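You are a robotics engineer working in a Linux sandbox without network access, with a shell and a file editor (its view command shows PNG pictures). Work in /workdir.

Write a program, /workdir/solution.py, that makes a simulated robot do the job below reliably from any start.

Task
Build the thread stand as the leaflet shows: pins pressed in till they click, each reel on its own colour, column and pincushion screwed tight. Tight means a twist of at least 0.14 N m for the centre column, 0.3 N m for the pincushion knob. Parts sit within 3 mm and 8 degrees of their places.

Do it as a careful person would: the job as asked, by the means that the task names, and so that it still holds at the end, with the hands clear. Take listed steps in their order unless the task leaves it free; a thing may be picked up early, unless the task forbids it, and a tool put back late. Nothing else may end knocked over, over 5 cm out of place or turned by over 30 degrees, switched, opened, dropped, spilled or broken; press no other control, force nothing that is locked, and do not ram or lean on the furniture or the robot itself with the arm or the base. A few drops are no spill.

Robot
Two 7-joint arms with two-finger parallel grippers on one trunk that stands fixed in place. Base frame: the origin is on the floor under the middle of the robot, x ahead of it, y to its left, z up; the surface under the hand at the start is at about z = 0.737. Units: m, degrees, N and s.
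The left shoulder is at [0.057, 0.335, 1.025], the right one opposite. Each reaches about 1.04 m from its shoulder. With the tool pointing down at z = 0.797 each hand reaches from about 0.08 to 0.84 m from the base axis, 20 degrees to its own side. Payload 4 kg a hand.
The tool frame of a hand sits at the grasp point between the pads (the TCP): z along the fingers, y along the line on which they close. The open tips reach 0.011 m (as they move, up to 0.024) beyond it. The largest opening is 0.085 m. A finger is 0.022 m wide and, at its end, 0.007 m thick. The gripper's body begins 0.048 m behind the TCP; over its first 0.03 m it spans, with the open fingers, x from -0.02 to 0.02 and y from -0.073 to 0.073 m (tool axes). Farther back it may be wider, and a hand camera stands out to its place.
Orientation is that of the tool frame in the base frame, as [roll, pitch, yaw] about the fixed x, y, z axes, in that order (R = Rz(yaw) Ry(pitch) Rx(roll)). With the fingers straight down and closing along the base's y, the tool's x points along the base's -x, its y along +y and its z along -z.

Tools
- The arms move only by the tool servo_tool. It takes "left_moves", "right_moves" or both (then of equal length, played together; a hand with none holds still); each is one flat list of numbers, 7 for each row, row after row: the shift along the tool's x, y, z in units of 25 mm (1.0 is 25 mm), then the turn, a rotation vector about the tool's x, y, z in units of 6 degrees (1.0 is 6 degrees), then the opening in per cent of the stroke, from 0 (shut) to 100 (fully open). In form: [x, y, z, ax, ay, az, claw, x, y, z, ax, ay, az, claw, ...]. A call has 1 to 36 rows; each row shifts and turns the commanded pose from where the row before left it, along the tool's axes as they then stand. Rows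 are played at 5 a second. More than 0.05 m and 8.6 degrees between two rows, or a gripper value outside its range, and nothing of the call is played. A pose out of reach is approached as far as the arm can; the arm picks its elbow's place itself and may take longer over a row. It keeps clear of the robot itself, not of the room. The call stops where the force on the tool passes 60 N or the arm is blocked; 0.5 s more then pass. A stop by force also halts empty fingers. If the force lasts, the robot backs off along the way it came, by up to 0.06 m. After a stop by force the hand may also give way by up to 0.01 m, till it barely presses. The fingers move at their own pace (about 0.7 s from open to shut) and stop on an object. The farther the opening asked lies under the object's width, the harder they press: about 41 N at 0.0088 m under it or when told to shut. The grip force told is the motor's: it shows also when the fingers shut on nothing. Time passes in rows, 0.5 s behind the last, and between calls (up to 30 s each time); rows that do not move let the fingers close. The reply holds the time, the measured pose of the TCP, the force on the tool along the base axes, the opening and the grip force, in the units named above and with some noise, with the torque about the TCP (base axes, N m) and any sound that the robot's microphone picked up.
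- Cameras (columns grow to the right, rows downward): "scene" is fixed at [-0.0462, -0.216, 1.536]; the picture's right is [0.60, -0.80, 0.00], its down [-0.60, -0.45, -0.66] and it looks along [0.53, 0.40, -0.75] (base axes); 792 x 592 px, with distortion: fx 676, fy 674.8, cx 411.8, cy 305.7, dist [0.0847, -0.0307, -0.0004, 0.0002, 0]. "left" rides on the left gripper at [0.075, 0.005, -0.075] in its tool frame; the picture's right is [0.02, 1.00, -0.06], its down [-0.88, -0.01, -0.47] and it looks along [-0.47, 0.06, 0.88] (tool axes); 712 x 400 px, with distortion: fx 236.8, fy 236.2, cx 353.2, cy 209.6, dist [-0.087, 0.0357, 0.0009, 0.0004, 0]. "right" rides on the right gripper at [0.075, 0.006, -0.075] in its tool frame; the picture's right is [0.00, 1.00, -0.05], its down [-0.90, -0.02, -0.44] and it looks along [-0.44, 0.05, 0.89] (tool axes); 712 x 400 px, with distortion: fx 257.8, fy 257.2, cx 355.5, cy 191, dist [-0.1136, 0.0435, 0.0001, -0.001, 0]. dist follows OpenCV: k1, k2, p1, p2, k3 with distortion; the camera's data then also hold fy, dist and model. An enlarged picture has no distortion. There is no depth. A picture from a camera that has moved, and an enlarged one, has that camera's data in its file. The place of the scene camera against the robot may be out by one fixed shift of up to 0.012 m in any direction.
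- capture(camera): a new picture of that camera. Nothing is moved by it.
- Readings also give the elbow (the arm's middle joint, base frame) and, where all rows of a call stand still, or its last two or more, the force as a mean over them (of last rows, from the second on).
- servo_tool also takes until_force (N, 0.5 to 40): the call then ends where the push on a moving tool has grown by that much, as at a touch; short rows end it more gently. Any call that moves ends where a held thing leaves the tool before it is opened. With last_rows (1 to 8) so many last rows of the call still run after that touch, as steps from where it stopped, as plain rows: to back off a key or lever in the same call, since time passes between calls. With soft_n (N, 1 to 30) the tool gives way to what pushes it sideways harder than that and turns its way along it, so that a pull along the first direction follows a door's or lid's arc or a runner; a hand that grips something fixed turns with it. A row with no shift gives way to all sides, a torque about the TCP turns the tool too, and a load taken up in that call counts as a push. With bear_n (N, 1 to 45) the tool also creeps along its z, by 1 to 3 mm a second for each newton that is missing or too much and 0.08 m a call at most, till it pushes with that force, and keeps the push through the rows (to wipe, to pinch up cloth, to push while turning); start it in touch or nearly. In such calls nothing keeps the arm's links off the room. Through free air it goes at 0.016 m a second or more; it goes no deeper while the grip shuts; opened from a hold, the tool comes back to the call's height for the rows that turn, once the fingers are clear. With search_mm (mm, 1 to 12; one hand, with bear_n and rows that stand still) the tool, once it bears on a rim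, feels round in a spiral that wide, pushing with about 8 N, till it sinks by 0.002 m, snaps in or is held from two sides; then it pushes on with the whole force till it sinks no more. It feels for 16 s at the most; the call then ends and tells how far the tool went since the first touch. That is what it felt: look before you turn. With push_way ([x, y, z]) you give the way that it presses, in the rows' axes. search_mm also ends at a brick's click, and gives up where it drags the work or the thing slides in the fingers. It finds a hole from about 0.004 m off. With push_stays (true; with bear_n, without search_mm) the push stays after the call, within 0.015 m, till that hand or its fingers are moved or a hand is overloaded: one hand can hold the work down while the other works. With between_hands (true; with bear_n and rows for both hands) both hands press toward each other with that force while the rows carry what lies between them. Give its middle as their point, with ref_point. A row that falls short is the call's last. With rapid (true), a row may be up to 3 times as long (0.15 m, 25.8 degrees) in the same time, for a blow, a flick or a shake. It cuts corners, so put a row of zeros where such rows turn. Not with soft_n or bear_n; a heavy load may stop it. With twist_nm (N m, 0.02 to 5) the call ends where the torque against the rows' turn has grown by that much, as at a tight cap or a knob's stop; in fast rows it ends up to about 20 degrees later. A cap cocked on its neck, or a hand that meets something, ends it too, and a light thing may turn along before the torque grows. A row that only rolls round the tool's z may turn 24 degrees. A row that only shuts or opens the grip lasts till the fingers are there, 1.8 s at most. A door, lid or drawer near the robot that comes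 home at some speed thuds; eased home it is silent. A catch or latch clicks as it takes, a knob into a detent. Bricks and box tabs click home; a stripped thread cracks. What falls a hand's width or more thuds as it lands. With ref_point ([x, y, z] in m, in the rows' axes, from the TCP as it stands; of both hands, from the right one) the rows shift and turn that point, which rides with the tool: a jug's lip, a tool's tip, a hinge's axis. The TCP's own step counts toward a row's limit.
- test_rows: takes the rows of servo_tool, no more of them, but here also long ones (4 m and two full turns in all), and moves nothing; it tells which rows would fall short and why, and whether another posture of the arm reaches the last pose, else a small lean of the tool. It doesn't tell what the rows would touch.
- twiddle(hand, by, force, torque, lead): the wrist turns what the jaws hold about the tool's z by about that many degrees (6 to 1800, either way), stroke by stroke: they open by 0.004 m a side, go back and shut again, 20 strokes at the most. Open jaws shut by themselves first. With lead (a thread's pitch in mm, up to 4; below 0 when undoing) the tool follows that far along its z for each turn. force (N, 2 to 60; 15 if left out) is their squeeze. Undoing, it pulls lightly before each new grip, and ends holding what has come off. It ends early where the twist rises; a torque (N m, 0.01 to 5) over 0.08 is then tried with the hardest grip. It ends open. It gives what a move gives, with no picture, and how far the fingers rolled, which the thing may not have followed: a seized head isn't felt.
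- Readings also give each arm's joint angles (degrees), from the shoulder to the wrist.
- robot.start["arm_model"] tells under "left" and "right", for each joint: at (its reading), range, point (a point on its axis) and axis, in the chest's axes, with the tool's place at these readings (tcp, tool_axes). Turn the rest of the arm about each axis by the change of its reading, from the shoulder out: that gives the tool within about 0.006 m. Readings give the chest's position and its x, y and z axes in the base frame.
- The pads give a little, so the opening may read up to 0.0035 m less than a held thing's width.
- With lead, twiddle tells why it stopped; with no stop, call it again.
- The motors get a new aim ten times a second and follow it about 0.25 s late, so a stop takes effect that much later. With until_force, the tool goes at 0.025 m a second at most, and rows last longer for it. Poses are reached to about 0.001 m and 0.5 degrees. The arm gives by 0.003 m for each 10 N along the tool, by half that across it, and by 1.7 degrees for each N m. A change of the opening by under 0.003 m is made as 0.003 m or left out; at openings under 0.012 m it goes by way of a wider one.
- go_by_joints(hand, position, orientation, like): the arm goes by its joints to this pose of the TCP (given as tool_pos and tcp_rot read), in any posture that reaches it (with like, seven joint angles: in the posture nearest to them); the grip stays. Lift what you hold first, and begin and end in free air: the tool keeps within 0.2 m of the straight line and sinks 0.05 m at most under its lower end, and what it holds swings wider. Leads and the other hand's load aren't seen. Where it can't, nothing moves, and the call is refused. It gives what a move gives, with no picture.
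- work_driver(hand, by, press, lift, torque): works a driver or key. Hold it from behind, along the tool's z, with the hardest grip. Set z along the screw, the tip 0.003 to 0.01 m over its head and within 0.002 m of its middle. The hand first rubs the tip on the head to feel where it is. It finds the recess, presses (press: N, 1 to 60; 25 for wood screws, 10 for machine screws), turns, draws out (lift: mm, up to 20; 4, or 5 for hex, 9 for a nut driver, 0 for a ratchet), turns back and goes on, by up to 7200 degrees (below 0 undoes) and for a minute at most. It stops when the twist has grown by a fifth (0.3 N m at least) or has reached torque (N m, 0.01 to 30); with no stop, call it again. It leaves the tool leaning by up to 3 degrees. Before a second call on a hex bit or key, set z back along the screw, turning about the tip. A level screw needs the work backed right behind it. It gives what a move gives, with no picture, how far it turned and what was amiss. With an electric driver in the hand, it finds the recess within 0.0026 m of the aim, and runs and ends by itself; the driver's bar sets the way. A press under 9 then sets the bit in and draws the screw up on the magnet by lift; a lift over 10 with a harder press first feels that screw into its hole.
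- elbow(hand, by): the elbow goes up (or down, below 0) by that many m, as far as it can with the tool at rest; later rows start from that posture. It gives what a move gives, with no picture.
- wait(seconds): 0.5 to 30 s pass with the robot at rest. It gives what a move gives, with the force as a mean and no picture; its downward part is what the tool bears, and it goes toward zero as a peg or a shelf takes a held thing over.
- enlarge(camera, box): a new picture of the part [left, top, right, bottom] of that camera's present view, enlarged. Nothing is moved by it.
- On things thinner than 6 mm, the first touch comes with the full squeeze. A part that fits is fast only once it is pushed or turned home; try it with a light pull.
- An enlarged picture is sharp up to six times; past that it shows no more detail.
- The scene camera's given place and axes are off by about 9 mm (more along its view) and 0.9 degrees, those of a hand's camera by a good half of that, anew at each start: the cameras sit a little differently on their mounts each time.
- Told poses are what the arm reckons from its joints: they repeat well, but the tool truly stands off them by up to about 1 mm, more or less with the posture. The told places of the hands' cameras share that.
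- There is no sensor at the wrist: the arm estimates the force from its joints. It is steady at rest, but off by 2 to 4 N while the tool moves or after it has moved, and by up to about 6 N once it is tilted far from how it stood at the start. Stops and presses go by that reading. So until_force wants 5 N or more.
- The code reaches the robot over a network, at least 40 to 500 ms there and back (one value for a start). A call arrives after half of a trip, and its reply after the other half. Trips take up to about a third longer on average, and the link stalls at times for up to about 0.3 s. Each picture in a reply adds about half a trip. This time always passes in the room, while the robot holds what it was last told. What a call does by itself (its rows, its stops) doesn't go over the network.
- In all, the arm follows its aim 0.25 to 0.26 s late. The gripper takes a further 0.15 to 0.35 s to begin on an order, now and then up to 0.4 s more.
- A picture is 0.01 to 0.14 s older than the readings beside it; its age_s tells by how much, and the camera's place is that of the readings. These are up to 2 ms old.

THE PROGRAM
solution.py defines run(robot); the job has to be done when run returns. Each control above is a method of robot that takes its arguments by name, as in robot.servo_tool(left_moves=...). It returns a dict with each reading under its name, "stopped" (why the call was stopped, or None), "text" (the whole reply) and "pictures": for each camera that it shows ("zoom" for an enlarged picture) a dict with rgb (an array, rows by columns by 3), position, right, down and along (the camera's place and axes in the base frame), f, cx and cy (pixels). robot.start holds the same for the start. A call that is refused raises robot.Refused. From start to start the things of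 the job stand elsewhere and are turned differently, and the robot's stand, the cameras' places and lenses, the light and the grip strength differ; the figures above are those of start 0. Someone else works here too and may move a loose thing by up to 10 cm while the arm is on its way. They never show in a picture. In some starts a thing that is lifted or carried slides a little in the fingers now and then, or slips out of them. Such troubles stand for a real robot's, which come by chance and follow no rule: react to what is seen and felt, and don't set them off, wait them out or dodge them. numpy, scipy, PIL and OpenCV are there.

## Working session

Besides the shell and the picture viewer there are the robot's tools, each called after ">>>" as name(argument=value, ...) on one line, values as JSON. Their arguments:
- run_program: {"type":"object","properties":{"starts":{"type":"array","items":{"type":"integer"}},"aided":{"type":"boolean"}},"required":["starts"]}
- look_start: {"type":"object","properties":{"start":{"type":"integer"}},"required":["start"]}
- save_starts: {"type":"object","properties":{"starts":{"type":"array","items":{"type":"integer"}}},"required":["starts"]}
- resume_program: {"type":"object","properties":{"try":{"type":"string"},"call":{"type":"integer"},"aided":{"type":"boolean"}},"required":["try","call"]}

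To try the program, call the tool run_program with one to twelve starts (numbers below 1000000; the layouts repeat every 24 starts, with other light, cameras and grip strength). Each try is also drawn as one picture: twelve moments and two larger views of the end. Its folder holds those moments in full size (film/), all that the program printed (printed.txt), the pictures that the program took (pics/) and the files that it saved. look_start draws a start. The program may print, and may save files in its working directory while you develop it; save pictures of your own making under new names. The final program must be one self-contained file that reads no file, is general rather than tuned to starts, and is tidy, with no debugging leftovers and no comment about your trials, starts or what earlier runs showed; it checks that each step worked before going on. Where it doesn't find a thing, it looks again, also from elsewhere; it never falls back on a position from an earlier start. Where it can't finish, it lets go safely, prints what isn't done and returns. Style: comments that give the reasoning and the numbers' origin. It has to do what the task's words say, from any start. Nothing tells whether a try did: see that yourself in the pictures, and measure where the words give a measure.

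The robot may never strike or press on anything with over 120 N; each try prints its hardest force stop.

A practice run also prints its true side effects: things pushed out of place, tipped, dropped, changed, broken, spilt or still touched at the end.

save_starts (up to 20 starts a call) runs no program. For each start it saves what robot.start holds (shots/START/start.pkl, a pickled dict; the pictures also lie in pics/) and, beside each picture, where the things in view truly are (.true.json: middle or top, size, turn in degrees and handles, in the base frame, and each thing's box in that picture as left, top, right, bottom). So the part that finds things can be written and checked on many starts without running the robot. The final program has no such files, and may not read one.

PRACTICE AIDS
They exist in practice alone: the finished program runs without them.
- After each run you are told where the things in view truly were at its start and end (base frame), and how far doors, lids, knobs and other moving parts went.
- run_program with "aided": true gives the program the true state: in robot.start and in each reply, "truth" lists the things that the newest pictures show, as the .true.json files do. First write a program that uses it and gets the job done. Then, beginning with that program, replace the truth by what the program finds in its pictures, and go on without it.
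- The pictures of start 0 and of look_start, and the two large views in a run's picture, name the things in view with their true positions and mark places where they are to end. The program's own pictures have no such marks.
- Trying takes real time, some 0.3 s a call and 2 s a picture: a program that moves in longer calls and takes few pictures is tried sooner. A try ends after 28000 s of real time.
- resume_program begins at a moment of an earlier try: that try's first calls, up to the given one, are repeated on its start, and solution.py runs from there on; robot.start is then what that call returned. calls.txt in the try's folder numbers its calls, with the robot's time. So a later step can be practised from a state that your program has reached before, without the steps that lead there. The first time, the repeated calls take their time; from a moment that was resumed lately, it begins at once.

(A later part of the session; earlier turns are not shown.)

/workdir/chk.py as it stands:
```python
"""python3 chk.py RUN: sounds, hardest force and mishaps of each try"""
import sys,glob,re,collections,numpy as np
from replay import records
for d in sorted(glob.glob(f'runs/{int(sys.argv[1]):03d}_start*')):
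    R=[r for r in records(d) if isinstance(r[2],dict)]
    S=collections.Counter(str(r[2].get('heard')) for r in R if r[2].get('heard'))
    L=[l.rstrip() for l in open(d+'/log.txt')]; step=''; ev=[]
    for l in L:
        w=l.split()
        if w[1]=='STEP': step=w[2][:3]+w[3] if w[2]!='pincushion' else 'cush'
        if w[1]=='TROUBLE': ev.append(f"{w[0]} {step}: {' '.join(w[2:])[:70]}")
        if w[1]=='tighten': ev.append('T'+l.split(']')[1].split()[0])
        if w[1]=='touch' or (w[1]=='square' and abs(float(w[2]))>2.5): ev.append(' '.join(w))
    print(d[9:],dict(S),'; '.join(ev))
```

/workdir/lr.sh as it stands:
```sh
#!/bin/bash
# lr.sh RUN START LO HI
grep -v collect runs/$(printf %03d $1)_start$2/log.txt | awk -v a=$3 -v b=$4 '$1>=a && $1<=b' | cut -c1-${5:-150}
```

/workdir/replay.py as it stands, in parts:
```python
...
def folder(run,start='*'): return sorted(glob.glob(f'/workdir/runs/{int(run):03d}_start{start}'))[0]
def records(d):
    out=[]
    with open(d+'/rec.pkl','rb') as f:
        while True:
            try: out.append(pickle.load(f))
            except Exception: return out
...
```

>>> run_program(starts=[1013,1021,1030,1035,1037,1040,1047,1050], aided=true)

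```text
start 1013: the program ran to its end; ended at 1907 s after 1008 calls; force stops 0; side effects: none; picture: runs/035_start1013/film.png
truly, at the start (base frame, m): thread stand base middle [0.569, 0.125, 0.769], turned -97.0 degrees; red cotton reel middle [0.408, 0.242, 0.773], turned 18.0 degrees; orange cotton reel middle [0.524, 0.252, 0.773], turned 13.0 degrees; yellow cotton reel middle [0.575, 0.422, 0.773], turned -99.0 degrees; green cotton reel middle [0.387, 0.203, 0.773], turned 162.0 degrees; blue cotton reel middle [0.618, 0.478, 0.773], turned 6.0 degrees; purple cotton reel middle [0.457, 0.386, 0.773], turned 148.0 degrees; wound bobbin middle [0.36, 0.098, 0.758], turned 89.0 degrees; wound bobbin middle [0.48, 0.002, 0.758], turned 137.0 degrees; wound bobbin middle [0.339, -0.112, 0.758], turned -6.0 degrees; wound bobbin middle [0.4, 0.01, 0.758], turned -85.0 degrees; wound bobbin middle [0.534, -0.064, 0.758], turned -112.0 degrees; bobbin tier middle [0.541, -0.248, 0.766], turned 91.0 degrees; spool pin middle [0.677, 0.266, 0.782], turned 138.0 degrees; spool pin middle [0.7, 0.282, 0.782], turned 79.0 degrees; spool pin middle [0.677, 0.345, 0.782], turned -103.0 degrees
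truly, at the end (base frame, m): thread stand base middle [0.569, 0.125, 0.769], turned -102.0 degrees; red cotton reel middle [0.509, 0.138, 0.796], turned -38.0 degrees; orange cotton reel middle [0.528, 0.079, 0.796], turned 13.0 degrees; yellow cotton reel middle [0.588, 0.067, 0.796], turned -101.0 degrees; green cotton reel middle [0.629, 0.113, 0.796], turned 163.0 degrees; blue cotton reel middle [0.61, 0.171, 0.796], turned 109.0 degrees; purple cotton reel middle [0.55, 0.184, 0.796], turned 146.0 degrees; wound bobbin middle [0.553, 0.095, 0.87], turned 98.0 degrees; wound bobbin middle [0.602, 0.14, 0.87], turned 165.0 degrees; wound bobbin middle [0.535, 0.132, 0.87], turned -5.0 degrees; wound bobbin middle [0.594, 0.1, 0.87], turned -68.0 degrees; wound bobbin middle [0.565, 0.16, 0.87], turned -134.0 degrees; bobbin tier middle [0.57, 0.125, 0.87], turned 43.0 degrees; spool pin middle [0.528, 0.079, 0.793], turned 136.0 degrees; spool pin middle [0.629, 0.113, 0.793], turned 22.0 degrees; spool pin middle [0.509, 0.137, 0.793], turned -129.0 degrees
real 3561 cpu 115

start 1021: the program ran to its end; ended at 2098 s after 1056 calls; force stops 0; side effects: none; picture: runs/035_start1021/film.png
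truly, at the start (base frame, m): thread stand base middle [0.526, 0.182, 0.767], turned -124.0 degrees; red cotton reel middle [0.396, 0.428, 0.771], turned 120.0 degrees; orange cotton reel middle [0.508, 0.413, 0.771], turned -148.0 degrees; yellow cotton reel middle [0.39, 0.275, 0.771], turned 173.0 degrees; green cotton reel middle [0.573, 0.614, 0.762], turned 34.0 degrees; blue cotton reel middle [0.592, 0.541, 0.771], turned -83.0 degrees; purple cotton reel middle [0.512, 0.552, 0.771], turned -19.0 degrees; wound bobbin middle [0.347, -0.246, 0.755], turned 151.0 degrees; wound bobbin middle [0.397, -0.079, 0.755], turned 176.0 degrees; wound bobbin middle [0.448, 0.028, 0.755], turned 107.0 degrees; wound bobbin middle [0.343, 0.166, 0.755], turned 93.0 degrees; wound bobbin middle [0.342, 0.114, 0.755], turned -159.0 degrees; bobbin tier middle [0.577, -0.188, 0.763], turned 6.0 degrees; spool pin middle [0.632, 0.269, 0.78], turned -90.0 degrees; spool pin middle [0.642, 0.336, 0.78], turned 137.0 degrees; spool pin middle [0.625, 0.381, 0.78], turned -85.0 degrees
truly, at the end (base frame, m): thread stand base middle [0.526, 0.182, 0.767], turned -124.0 degrees; red cotton reel middle [0.474, 0.217, 0.794], turned 112.0 degrees; orange cotton reel middle [0.47, 0.154, 0.794], turned -155.0 degrees; yellow cotton reel middle [0.522, 0.12, 0.794], turned 167.0 degrees; green cotton reel middle [0.577, 0.147, 0.794], turned 31.0 degrees; blue cotton reel middle [0.581, 0.209, 0.794], turned -85.0 degrees; purple cotton reel middle [0.53, 0.244, 0.794], turned -23.0 degrees; wound bobbin middle [0.536, 0.216, 0.869], turned 162.0 degrees; wound bobbin middle [0.562, 0.183, 0.869], turned -170.0 degrees; wound bobbin middle [0.538, 0.148, 0.869], turned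 117.0 degrees; wound bobbin middle [0.497, 0.202, 0.869], turned 104.0 degrees; wound bobbin middle [0.498, 0.16, 0.869], turned -153.0 degrees; bobbin tier middle [0.526, 0.182, 0.869], turned 20.0 degrees; spool pin middle [0.47, 0.155, 0.791], turned -95.0 degrees; spool pin middle [0.577, 0.147, 0.791], turned 132.0 degrees; spool pin middle [0.474, 0.217, 0.791], turned -89.0 degrees
real 3296 cpu 131

start 1030: the program ran to its end; ended at 2188 s after 970 calls; force stops 1, the hardest at 60 N; side effects: none; picture: runs/035_start1030/film.png
truly, at the start (base frame, m): thread stand base middle [0.558, 0.137, 0.771], turned -41.0 degrees; red cotton reel middle [0.515, 0.355, 0.775], turned 154.0 degrees; orange cotton reel middle [0.598, 0.45, 0.775], turned 98.0 degrees; yellow cotton reel middle [0.505, 0.404, 0.775], turned 37.0 degrees; green cotton reel middle [0.458, 0.357, 0.775], turned 154.0 degrees; blue cotton reel middle [0.597, 0.628, 0.759], turned 177.0 degrees; purple cotton reel middle [0.654, 0.507, 0.775], turned -49.0 degrees; wound bobbin middle [0.351, 0.101, 0.755], turned -79.0 degrees; wound bobbin middle [0.457, -0.323, 0.751], turned -147.0 degrees; wound bobbin middle [0.342, -0.005, 0.759], turned -4.0 degrees; wound bobbin middle [0.518, -0.148, 0.759], turned 44.0 degrees; wound bobbin middle [0.396, 0.0, 0.759], turned 80.0 degrees; bobbin tier middle [0.562, -0.244, 0.767], turned 158.0 degrees; spool pin middle [0.669, 0.304, 0.783], turned 131.0 degrees; spool pin middle [0.675, 0.341, 0.783], turned -135.0 degrees; spool pin middle [0.653, 0.387, 0.783], turned -63.0 degrees
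truly, at the end (base frame, m): thread stand base middle [0.558, 0.136, 0.771], turned -44.0 degrees; red cotton reel middle [0.516, 0.092, 0.798], turned 69.0 degrees; orange cotton reel middle [0.575, 0.078, 0.798], turned 94.0 degrees; yellow cotton reel middle [0.618, 0.121, 0.798], turned 32.0 degrees; green cotton reel middle [0.601, 0.18, 0.798], turned 149.0 degrees; blue cotton reel middle [0.542, 0.195, 0.798], turned -76.0 degrees; purple cotton reel middle [0.499, 0.151, 0.798], turned -179.0 degrees; wound bobbin middle [0.527, 0.152, 0.872], turned -82.0 degrees; wound bobbin middle [0.564, 0.171, 0.872], turned -88.0 degrees; wound bobbin middle [0.535, 0.111, 0.872], turned -10.0 degrees; wound bobbin middle [0.593, 0.143, 0.872], turned 58.0 degrees; wound bobbin middle [0.575, 0.106, 0.872], turned 108.0 degrees; bobbin tier middle [0.559, 0.136, 0.872], turned 172.0 degrees; spool pin middle [0.575, 0.077, 0.795], turned 124.0 degrees; spool pin middle [0.618, 0.121, 0.795], turned -134.0 degrees; spool pin middle [0.516, 0.092, 0.795], turned -58.0 degrees
real 4078 cpu 142

start 1035: the program ran to its end; ended at 1691 s after 866 calls; force stops 0; side effects: none; picture: runs/035_start1035/film.png
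truly, at the start (base frame, m): thread stand base middle [0.462, 0.291, 0.758], turned -80.0 degrees; red cotton reel middle [0.48, 0.448, 0.762], turned -153.0 degrees; orange cotton reel middle [0.341, 0.58, 0.762], turned -140.0 degrees; yellow cotton reel middle [0.341, 0.65, 0.762], turned 10.0 degrees; green cotton reel middle [0.305, 0.675, 0.762], turned -137.0 degrees; blue cotton reel middle [0.379, 0.415, 0.762], turned -61.0 degrees; purple cotton reel middle [0.265, 0.48, 0.762], turned -49.0 degrees; wound bobbin middle [0.407, 0.005, 0.746], turned 171.0 degrees; wound bobbin middle [0.391, 0.109, 0.746], turned -56.0 degrees; wound bobbin middle [0.27, 0.24, 0.746], turned 70.0 degrees; wound bobbin middle [0.299, 0.381, 0.746], turned 18.0 degrees; wound bobbin middle [0.353, -0.061, 0.746], turned 166.0 degrees; bobbin tier middle [0.543, -0.069, 0.754], turned 162.0 degrees; spool pin middle [0.518, 0.474, 0.77], turned 93.0 degrees; spool pin middle [0.494, 0.52, 0.77], turned 6.0 degrees; spool pin middle [0.51, 0.552, 0.77], turned -158.0 degrees
truly, at the end (base frame, m): thread stand base middle [0.462, 0.292, 0.758], turned -81.0 degrees; red cotton reel middle [0.402, 0.282, 0.785], turned 178.0 degrees; orange cotton reel middle [0.441, 0.234, 0.785], turned -142.0 degrees; yellow cotton reel middle [0.502, 0.244, 0.785], turned 12.0 degrees; green cotton reel middle [0.524, 0.301, 0.785], turned -134.0 degrees; blue cotton reel middle [0.484, 0.349, 0.785], turned -74.0 degrees; purple cotton reel middle [0.423, 0.34, 0.785], turned -51.0 degrees; wound bobbin middle [0.457, 0.257, 0.86], turned -173.0 degrees; wound bobbin middle [0.427, 0.286, 0.86], turned -52.0 degrees; wound bobbin middle [0.487, 0.317, 0.86], turned 82.0 degrees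; wound bobbin middle [0.446, 0.324, 0.86], turned 5.0 degrees; wound bobbin middle [0.494, 0.276, 0.86], turned -172.0 degrees; bobbin tier middle [0.462, 0.292, 0.86], turned 136.0 degrees; spool pin middle [0.401, 0.282, 0.782], turned 111.0 degrees; spool pin middle [0.44, 0.234, 0.782], turned 5.0 degrees; spool pin middle [0.502, 0.243, 0.782], turned -159.0 degrees
real 3144 cpu 90

start 1037: the program ran to its end; ended at 1887 s after 951 calls; force stops 0; side effects: none; picture: runs/035_start1037/film.png
truly, at the start (base frame, m): thread stand base middle [0.569, 0.125, 0.769], turned -97.0 degrees; red cotton reel middle [0.408, 0.242, 0.773], turned 18.0 degrees; orange cotton reel middle [0.524, 0.252, 0.773], turned 13.0 degrees; yellow cotton reel middle [0.575, 0.422, 0.773], turned -99.0 degrees; green cotton reel middle [0.387, 0.203, 0.773], turned 162.0 degrees; blue cotton reel middle [0.618, 0.478, 0.773], turned 6.0 degrees; purple cotton reel middle [0.457, 0.386, 0.773], turned 148.0 degrees; wound bobbin middle [0.36, 0.098, 0.758], turned 89.0 degrees; wound bobbin middle [0.48, 0.002, 0.758], turned 137.0 degrees; wound bobbin middle [0.339, -0.112, 0.758], turned -6.0 degrees; wound bobbin middle [0.4, 0.01, 0.758], turned -85.0 degrees; wound bobbin middle [0.534, -0.064, 0.758], turned -112.0 degrees; bobbin tier middle [0.541, -0.248, 0.766], turned 91.0 degrees; spool pin middle [0.677, 0.266, 0.782], turned 138.0 degrees; spool pin middle [0.7, 0.282, 0.782], turned 79.0 degrees; spool pin middle [0.677, 0.345, 0.782], turned -103.0 degrees
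truly, at the end (base frame, m): thread stand base middle [0.569, 0.125, 0.769], turned -99.0 degrees; red cotton reel middle [0.509, 0.135, 0.796], turned -27.0 degrees; orange cotton reel middle [0.531, 0.077, 0.796], turned 13.0 degrees; yellow cotton reel middle [0.592, 0.069, 0.796], turned -100.0 degrees; green cotton reel middle [0.63, 0.116, 0.796], turned 163.0 degrees; blue cotton reel middle [0.608, 0.172, 0.796], turned 7.0 degrees; purple cotton reel middle [0.548, 0.182, 0.796], turned 147.0 degrees; wound bobbin middle [0.555, 0.094, 0.87], turned 100.0 degrees; wound bobbin middle [0.601, 0.141, 0.87], turned 165.0 degrees; wound bobbin middle [0.535, 0.13, 0.87], turned -6.0 degrees; wound bobbin middle [0.595, 0.101, 0.87], turned -77.0 degrees; wound bobbin middle [0.564, 0.16, 0.87], turned -106.0 degrees; bobbin tier middle [0.57, 0.125, 0.87], turned 46.0 degrees; spool pin middle [0.531, 0.078, 0.793], turned 137.0 degrees; spool pin middle [0.63, 0.116, 0.795], turned 78.0 degrees; spool pin middle [0.509, 0.135, 0.793], turned -129.0 degrees
real 3336 cpu 112

start 1040: the program ran to its end; ended at 2180 s after 1080 calls; force stops 0; side effects: none; picture: runs/035_start1040/film.png
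truly, at the start (base frame, m): thread stand base middle [0.59, 0.058, 0.767], turned -111.0 degrees; red cotton reel middle [0.385, 0.186, 0.762], turned -145.0 degrees; orange cotton reel middle [0.459, 0.24, 0.771], turned 40.0 degrees; yellow cotton reel middle [0.654, 0.568, 0.762], turned 98.0 degrees; green cotton reel middle [0.511, 0.294, 0.771], turned 67.0 degrees; blue cotton reel middle [0.611, 0.356, 0.771], turned -75.0 degrees; purple cotton reel middle [0.418, 0.333, 0.762], turned 49.0 degrees; wound bobbin middle [0.418, 0.014, 0.755], turned -169.0 degrees; wound bobbin middle [0.343, -0.251, 0.755], turned 65.0 degrees; wound bobbin middle [0.385, 0.056, 0.755], turned -78.0 degrees; wound bobbin middle [0.343, -0.285, 0.755], turned -113.0 degrees; wound bobbin middle [0.473, -0.011, 0.755], turned 98.0 degrees; bobbin tier middle [0.523, -0.275, 0.763], turned -29.0 degrees; spool pin middle [0.698, 0.24, 0.779], turned -38.0 degrees; spool pin middle [0.681, 0.268, 0.779], turned 61.0 degrees; spool pin middle [0.718, 0.313, 0.779], turned 29.0 degrees
truly, at the end (base frame, m): thread stand base middle [0.589, 0.058, 0.767], turned -115.0 degrees; red cotton reel middle [0.534, 0.083, 0.793], turned -149.0 degrees; orange cotton reel middle [0.539, 0.023, 0.793], turned 35.0 degrees; yellow cotton reel middle [0.595, -0.002, 0.793], turned 94.0 degrees; green cotton reel middle [0.645, 0.033, 0.793], turned 61.0 degrees; blue cotton reel middle [0.639, 0.093, 0.793], turned -79.0 degrees; purple cotton reel middle [0.584, 0.118, 0.793], turned 44.0 degrees; wound bobbin middle [0.623, 0.066, 0.866], turned -153.0 degrees; wound bobbin middle [0.566, 0.033, 0.866], turned 83.0 degrees; wound bobbin middle [0.606, 0.029, 0.866], turned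 -73.0 degrees; wound bobbin middle [0.557, 0.073, 0.866], turned -49.0 degrees; wound bobbin middle [0.593, 0.093, 0.866], turned -142.0 degrees; bobbin tier middle [0.589, 0.059, 0.866], turned -42.0 degrees; spool pin middle [0.644, 0.033, 0.791], turned -40.0 degrees; spool pin middle [0.595, -0.002, 0.79], turned 54.0 degrees; spool pin middle [0.534, 0.083, 0.79], turned 6.0 degrees
real 3597 cpu 140

start 1047: the program ran to its end; ended at 1954 s after 1033 calls; force stops 0; side effects: none; picture: runs/035_start1047/film.png
truly, at the start (base frame, m): thread stand base middle [0.532, 0.171, 0.757], turned -92.0 degrees; red cotton reel middle [0.523, 0.565, 0.76], turned 89.0 degrees; orange cotton reel middle [0.508, 0.635, 0.752], turned -154.0 degrees; yellow cotton reel middle [0.374, 0.436, 0.76], turned -4.0 degrees; green cotton reel middle [0.517, 0.32, 0.76], turned -146.0 degrees; blue cotton reel middle [0.408, 0.531, 0.76], turned 23.0 degrees; purple cotton reel middle [0.373, 0.359, 0.76], turned -86.0 degrees; wound bobbin middle [0.473, -0.234, 0.745], turned 33.0 degrees; wound bobbin middle [0.326, 0.12, 0.745], turned 109.0 degrees; wound bobbin middle [0.291, 0.071, 0.74], turned -107.0 degrees; wound bobbin middle [0.347, 0.285, 0.745], turned -52.0 degrees; wound bobbin middle [0.271, -0.086, 0.74], turned 79.0 degrees; bobbin tier middle [0.615, -0.202, 0.753], turned 92.0 degrees; spool pin middle [0.613, 0.328, 0.769], turned 96.0 degrees; spool pin middle [0.619, 0.366, 0.769], turned -94.0 degrees; spool pin middle [0.624, 0.404, 0.769], turned 33.0 degrees
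truly, at the end (base frame, m): thread stand base middle [0.532, 0.171, 0.757], turned -92.0 degrees; red cotton reel middle [0.471, 0.173, 0.783], turned 37.0 degrees; orange cotton reel middle [0.5, 0.119, 0.783], turned -155.0 degrees; yellow cotton reel middle [0.561, 0.118, 0.783], turned -4.0 degrees; green cotton reel middle [0.593, 0.17, 0.783], turned -146.0 degrees; blue cotton reel middle [0.564, 0.223, 0.783], turned 23.0 degrees; purple cotton reel middle [0.504, 0.225, 0.783], turned -86.0 degrees; wound bobbin middle [0.559, 0.149, 0.857], turned 50.0 degrees; wound bobbin middle [0.52, 0.139, 0.857], turned 118.0 degrees; wound bobbin middle [0.524, 0.206, 0.857], turned 136.0 degrees; wound bobbin middle [0.498, 0.174, 0.857], turned -69.0 degrees; wound bobbin middle [0.563, 0.191, 0.857], turned 143.0 degrees; bobbin tier middle [0.533, 0.172, 0.858], turned 122.0 degrees; spool pin middle [0.471, 0.173, 0.781], turned 54.0 degrees; spool pin middle [0.5, 0.119, 0.781], turned -95.0 degrees; spool pin middle [0.561, 0.117, 0.781], turned 34.0 degrees
real 3140 cpu 124

start 1050: the program ran to its end; ended at 2306 s after 1241 calls; force stops 0; side effects: none; picture: runs/035_start1050/film.png
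truly, at the start (base frame, m): thread stand base middle [0.392, 0.075, 0.772], turned 73.0 degrees; red cotton reel middle [0.3, 0.353, 0.775], turned -120.0 degrees; orange cotton reel middle [0.359, 0.372, 0.775], turned -40.0 degrees; yellow cotton reel middle [0.444, 0.43, 0.775], turned -155.0 degrees; green cotton reel middle [0.429, 0.223, 0.775], turned 166.0 degrees; blue cotton reel middle [0.285, 0.165, 0.775], turned 97.0 degrees; purple cotton reel middle [0.277, 0.242, 0.775], turned 139.0 degrees; wound bobbin middle [0.295, -0.227, 0.76], turned -173.0 degrees; wound bobbin middle [0.288, -0.154, 0.76], turned 172.0 degrees; wound bobbin middle [0.334, -0.244, 0.76], turned -171.0 degrees; wound bobbin middle [0.338, -0.356, 0.76], turned 67.0 degrees; wound bobbin middle [0.401, -0.156, 0.76], turned 24.0 degrees; bobbin tier middle [0.596, -0.262, 0.768], turned 78.0 degrees; spool pin middle [0.512, 0.216, 0.784], turned 133.0 degrees; spool pin middle [0.534, 0.24, 0.784], turned 21.0 degrees; spool pin middle [0.535, 0.277, 0.784], turned -148.0 degrees
truly, at the end (base frame, m): thread stand base middle [0.39, 0.078, 0.772], turned 29.0 degrees; red cotton reel middle [0.419, 0.026, 0.797], turned -162.0 degrees; orange cotton reel middle [0.449, 0.077, 0.797], turned -81.0 degrees; yellow cotton reel middle [0.42, 0.128, 0.797], turned 165.0 degrees; green cotton reel middle [0.361, 0.129, 0.797], turned 99.0 degrees; blue cotton reel middle [0.331, 0.079, 0.797], turned 55.0 degrees; purple cotton reel middle [0.359, 0.027, 0.797], turned 66.0 degrees; wound bobbin middle [0.406, 0.048, 0.869], turned 141.0 degrees; wound bobbin middle [0.395, 0.112, 0.869], turned 159.0 degrees; wound bobbin middle [0.423, 0.084, 0.869], turned 163.0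 degrees; wound bobbin middle [0.36, 0.093, 0.869], turned 99.0 degrees; wound bobbin middle [0.366, 0.054, 0.869], turned -12.0 degrees; bobbin tier middle [0.39, 0.078, 0.869], turned 28.0 degrees; spool pin middle [0.359, 0.027, 0.795], turned 121.0 degrees; spool pin middle [0.449, 0.076, 0.795], turned -31.0 degrees; spool pin middle [0.33, 0.079, 0.795], turned 168.0 degrees
real 3812 cpu 173
```

```bash
cd /workdir && python3 chk.py 35; grep -n "STEP pin" -A14 runs/035_start1037/log.txt | grep -E "STEP|press|down|feel|seated|TROUB" | cut -c1-170 | head -50
```

```text
start1013 {'snap': 6, 'thud': 1} T0.38; 504 ree4: the blue reel slipped out of the fingers; 959 touch (-0.0 0.0 -0.0) 0; T0.75
start1021 {'snap': 6, 'thud': 1} T0.78; 546 tie0: the tier is not where it was; 854 bob4: the bobbin slipped out of the fingers; 1020 touch (0.1 -0.0 0.1) 0; T0.75
start1030 {'snap': 6} T0.6; 933 touch (-0.3 0.1 -0.5) 0; T0.52
start1035 {'snap': 6} T0.47; 827 touch (0.0 -0.0 0.0) 0; T0.57
start1037 {'snap': 6} T0.55; 687 bob2: the fingers did not get the bobbin; 911 touch (0.1 -0.0 0.2) 0; T0.71
start1040 {'snap': 6, 'thud': 1} T0.46; 373 pin5: the pin slipped out of the fingers; 807 bob1: the bobbin slipped out of the fingers; 1045 touch (-0.1 -0.0 -0.1) 0; T0.76
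start1047 {'snap': 6, 'thud': 1} T0.52; 851 bob4: the bobbin slipped out of the fingers; 1001 touch (-0.1 0.0 -0.2) 0; T0.57
start1050 {'snap': 6} T0.41; 198 pin1: the pin slipped out of the fingers; 440 pin5: the pin slipped out of the fingers; 877 tie0: the tier slipped out of the fingers; 1050 square 2.65; 1082 square 3.36; 1114 square 3.15; 1151 square 4.47; 1194 touch (0.2 0.2 0.3) 0; T0.67
36:144 STEP pin 0
43-177   down (-0.1 0.1 5.8) stopped in row 9 (le 
44-178   press (-1.1 0.0 43.2)  snap
46-182   seated (-0.0 -0.0 -0.0) 0 0.717
47:182 STEP pin 1
54-210   down (0.0 -0.1 9.7) stopped in row 7 (le 
55-211   feel (0.2 -0.0 4.8)  it sank and bears again, or is held from two sides 
56-212   press (-1.3 0.5 42.8)  snap
58-216   seated (-0.1 0.0 -0.2) 0 0.697
59:216 STEP pin 2
66-244   down (0.0 -0.2 5.3) stopped in row 10 (l 
67-245   press (-1.1 0.6 42.7)  snap
69-249   seated (-0.1 -0.1 0.1) -0 0.745
70:249 STEP pin 3
77-278   down (-0.0 0.0 10.2) stopped in row 7 (le 
78-279   feel (-0.7 0.3 1.1)  it sank and bears again, or is held from two sides snap
80-282   seated (0.1 0.0 1.0) -0 0.753
81:282 STEP pin 4
88-310   down (-0.1 0.2 5.5) stopped in row 9 (le 
89-311   press (-1.1 0.4 43.1)  snap
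91-315   seated (0.1 0.0 -0.0) -0 0.783
92:315 STEP pin 5
99-343   down (0.4 -0.2 10.0) stopped in row 7 (le 
100-344   feel (0.1 -0.3 3.8)  it sank and bears again, or is held from two sides 
101-345   press (-1.2 -0.3 42.6)  snap
103-349   seated (-0.0 0.1 0.4) 0 0.7
104-349 STEP reel 0
251:856 STEP pincushion 0
```

```bash
cd /workdir && grep -n -i "force" runs/035_start1030/calls.txt | grep -i -v "until_force\|twiddle" | head; cat cl.py; python3 - <<'E'
from replay import *
R=records(folder(35,1030))
for n,(name,k,r) in enumerate(R):
    s=r.get('stopped') if isinstance(r,dict) else r
    if s and ('60' in s or 'block' in s): print(n,name,s[:250])
E
```

```text
"""python3 cl.py RUN START LO HI [name of a thing]: the calls"""
import sys,numpy as np
from replay import *
R=records(folder(sys.argv[1],sys.argv[2]))
for n in range(int(sys.argv[3]),int(sys.argv[4])+1):
    name,k,r=R[n]
    if isinstance(r,str): print(n,name,r); continue
    if name=='enlarge':
        h=k['camera']; T=[t for t in r.get('truth') or [] if len(sys.argv)>5 and sys.argv[5] in t['name']]
        p=r['pictures']['zoom']['position']; T=sorted(T,key=lambda t:np.linalg.norm(np.subtract(t['centre'],pos if 'pos' in dir() else p)))[:1]
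        print(n,'look',[(t['centre'],t['tilt']) for t in T]); continue
    h=k.get('hand') or ('left' if 'left_moves' in k else 'right'); pos=np.array(r[h+'_tool_pos'])
    rows=np.array(k.get(h+'_moves',[0]*7)).reshape(-1,7)
    print(n,name[:5],len(rows),'d%.1f'%(rows[:,2].sum()*25),{a:b for a,b in k.items() if 'moves' not in a} or '',np.round(pos*1e3,1),np.round(r[h+'_wrist_force'],0),'gap%.1f'%(r[h+'_finger_gap']*1e3),(r['stopped'] or '')[11:150],r.get('heard') or '')
364 servo_tool stopped in row 12 (left hand): the force on the tool passed its limit at 60 N (the readings are from after the stop); the commanded pose is now the measured one
```

```bash
cd /workdir && python3 cl.py 35 1030 352 367; ./lr.sh 35 1030 140 370 | grep -E "press|STEP|feel"
```

```text
352 servo 6 d15.7 {'until_force': 9} [498.7 152.2 848. ] [-1.  2. -2.] gap5.8  
353 servo 4 d5.9 {'until_force': 9} [499.  151.7 842.1] [-0.  1. -0.] gap5.8  
354 servo 3 d3.9 {'until_force': 9} [499.2 151.4 838.3] [-0.  2.  0.] gap5.8  
355 servo 10 d15.0 {'until_force': 6} [498.7 151.4 833. ] [-0.  2.  5.] gap5.8 row 7 (left hand): the force on the tool changed by as much as was asked; the commanded pose now lies on the row's line, as far along as th 
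356 servo 3 d0.0 {'bear_n': 10, 'search_mm': 3} [498.  150.7 830.7] [3. 7. 6.] gap5.8  
357 servo 19 d17.9  [497.4 150.9 826.5] [-1.  4. 30.] gap5.8  
358 servo 4 d-13.7  [498.2 150.5 826.4] [1. 6. 9.] gap5.8  
359 servo 2 d0.0  [498.3 150.5 827.2] [-1.  1. -2.] gap14.1  
360 servo 6 d-50.3  [496.7 149.1 873.2] [ 0.  1. -2.] gap14.1  
361 servo 2 d0.0  [496.7 149.1 873. ] [ 0.  1. -2.] gap0.0  
362 servo 3 d12.9  [498.4 151.2 859.9] [-0.  1.  0.] gap0.0  
363 servo 10 d11.8 {'until_force': 5} [498.8 151.2 853.5] [0. 3. 2.] gap0.0 row 9 (left hand): the force on the tool changed by as much as was asked; the commanded pose now lies on the row's line, as far along as th 
364 servo 19 d22.1  [497.3 151.6 847.7] [ 1.  0. -1.] gap0.0 row 12 (left hand): the force on the tool passed its limit at 60 N (the readings are from after the stop); the commanded pose is now the me snap
365 servo 3 d0.0  [498.5 151.7 847.7] [-1.  2.  2.] gap0.0  
366 servo 3 d-30.6  [498.  151.8 878.2] [-0.  1. -1.] gap0.0  
367 look []
166   feel (-0.3 -0.9 8.1)  
167   press (-1.3 -0.4 43.9)  snap
171 STEP pin 1
200   feel (-0.0 -0.3 7.9)  
201   press (-1.8 0.7 42.6)  snap
205 STEP pin 2
234   feel (0.8 -0.9 6.3)  
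235   press (-1.3 -1.2 41.8)  snap
239 STEP pin 3
268   feel (0.5 -0.1 8.8)  
278   feel (0.3 -0.2 8.7)  
279   press (-1.5 0.5 47.8)  
286   press (-2.4 -0.3 -0.5)  snap
289 STEP pin 4
318   feel (0.1 -0.2 8.6)  
319   press (-1.8 0.6 43.8)  snap
323 STEP pin 5
356   feel (-0.2 -0.6 7.9)  
357   press (-1.4 -0.6 47.0)  
364   press (-1.1 -0.0 -0.6) stopped in row 12 (left hand): the force snap
367 STEP reel 0
```

```bash
cd /workdir && python3 - <<'E'
from replay import *
R=records(folder(35,1030))
print(R[0][2]['arm_model']['left']['range'])
print([ (k) for k in R[367][2].keys()])
E
cat ed.py; ./lr.sh 35 1050 860 900 | head -30;  ./lr.sh 35 1037 670 780 | head -20
```

```text
[[-175.0, 175.0], [-126.0, 126.0], [-175.0, 175.0], [2.0, 145.0], [-175.0, 175.0], [-117.0, 117.0], [-175.0, 175.0]]
['stopped', 'text', '1.82 times; it has an f, cx and cy of its own', 'truth', 'pictures']
def sub(p,*pairs):
    p='/workdir/src/'+p; s=open(p).read()
    for a,b in pairs:
        assert s.count(a)==1,(p,a,s.count(a))
        s=s.replace(a,b)
    open(p,'w').write(s)
def between(p,a,b,new):
    """replace from the start of a up to (not including) b; b=None: to the end"""
    p='/workdir/src/'+p; s=open(p).read(); assert s.count(a)==1,(a,s.count(a))
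    i=s.index(a); j=s.index(b,i+len(a)) if b else len(s)
    open(p,'w').write(s[:i]+new+s[j:])
868 inspect tier (508.4 -262.3 754.3) s0.926 tilt0.0 0.638 (-0.9 0.1 -0.3) [0.702 0.628 0.582]
868 pick right -13.1 50 0 0
874   gap 0.000313 (0.5 -0.1 -0.3) 
876   load (0.5 -0.2 -0.0) [0.53 0.527] (0.3 -0.2 0.2) -0.367
877 TROUBLE the tier slipped out of the fingers
877 RECOVER tier 0
671   sight (0.0 -0.5 0.0) 1.22 0.618
671   seated (-0.0 -0.2 0.3) 0 0.684
671 STEP bobbin 2
671   square -1.22
681 inspect bobbin (400.5 10.0 752.4) s0.952 tilt0.0 0.759 (0.4 0.4 0.2) [0.855 0.758 0.673]
681 pick left -13 310 0 0
686   gap -0.0196 (-0.4 -0.1 0.1) 
687 TROUBLE the fingers did not get the bobbin
687 RECOVER bobbin 2
765 base base (569.1 125.6 752.4) s0.958 tilt0.0 171 0.546 [357 18.9 41.6 98.8 213 280]
765   sight (0.0 0.4 0.0) 1.07 0.618
765   seated (0.6 -0.3 3.3) -0.1 0.103
765   seated (0.6 -0.3 3.3) -0.1 0.103
765 STEP bobbin 2
765   square -1.07
780 inspect bobbin (367.1 -32.0 752.4) s0.954 tilt0.0 0.766 (-0.6 -0.0 0.8) [0.865 0.758 0.681]
780 pick left -13 320 0 0
```

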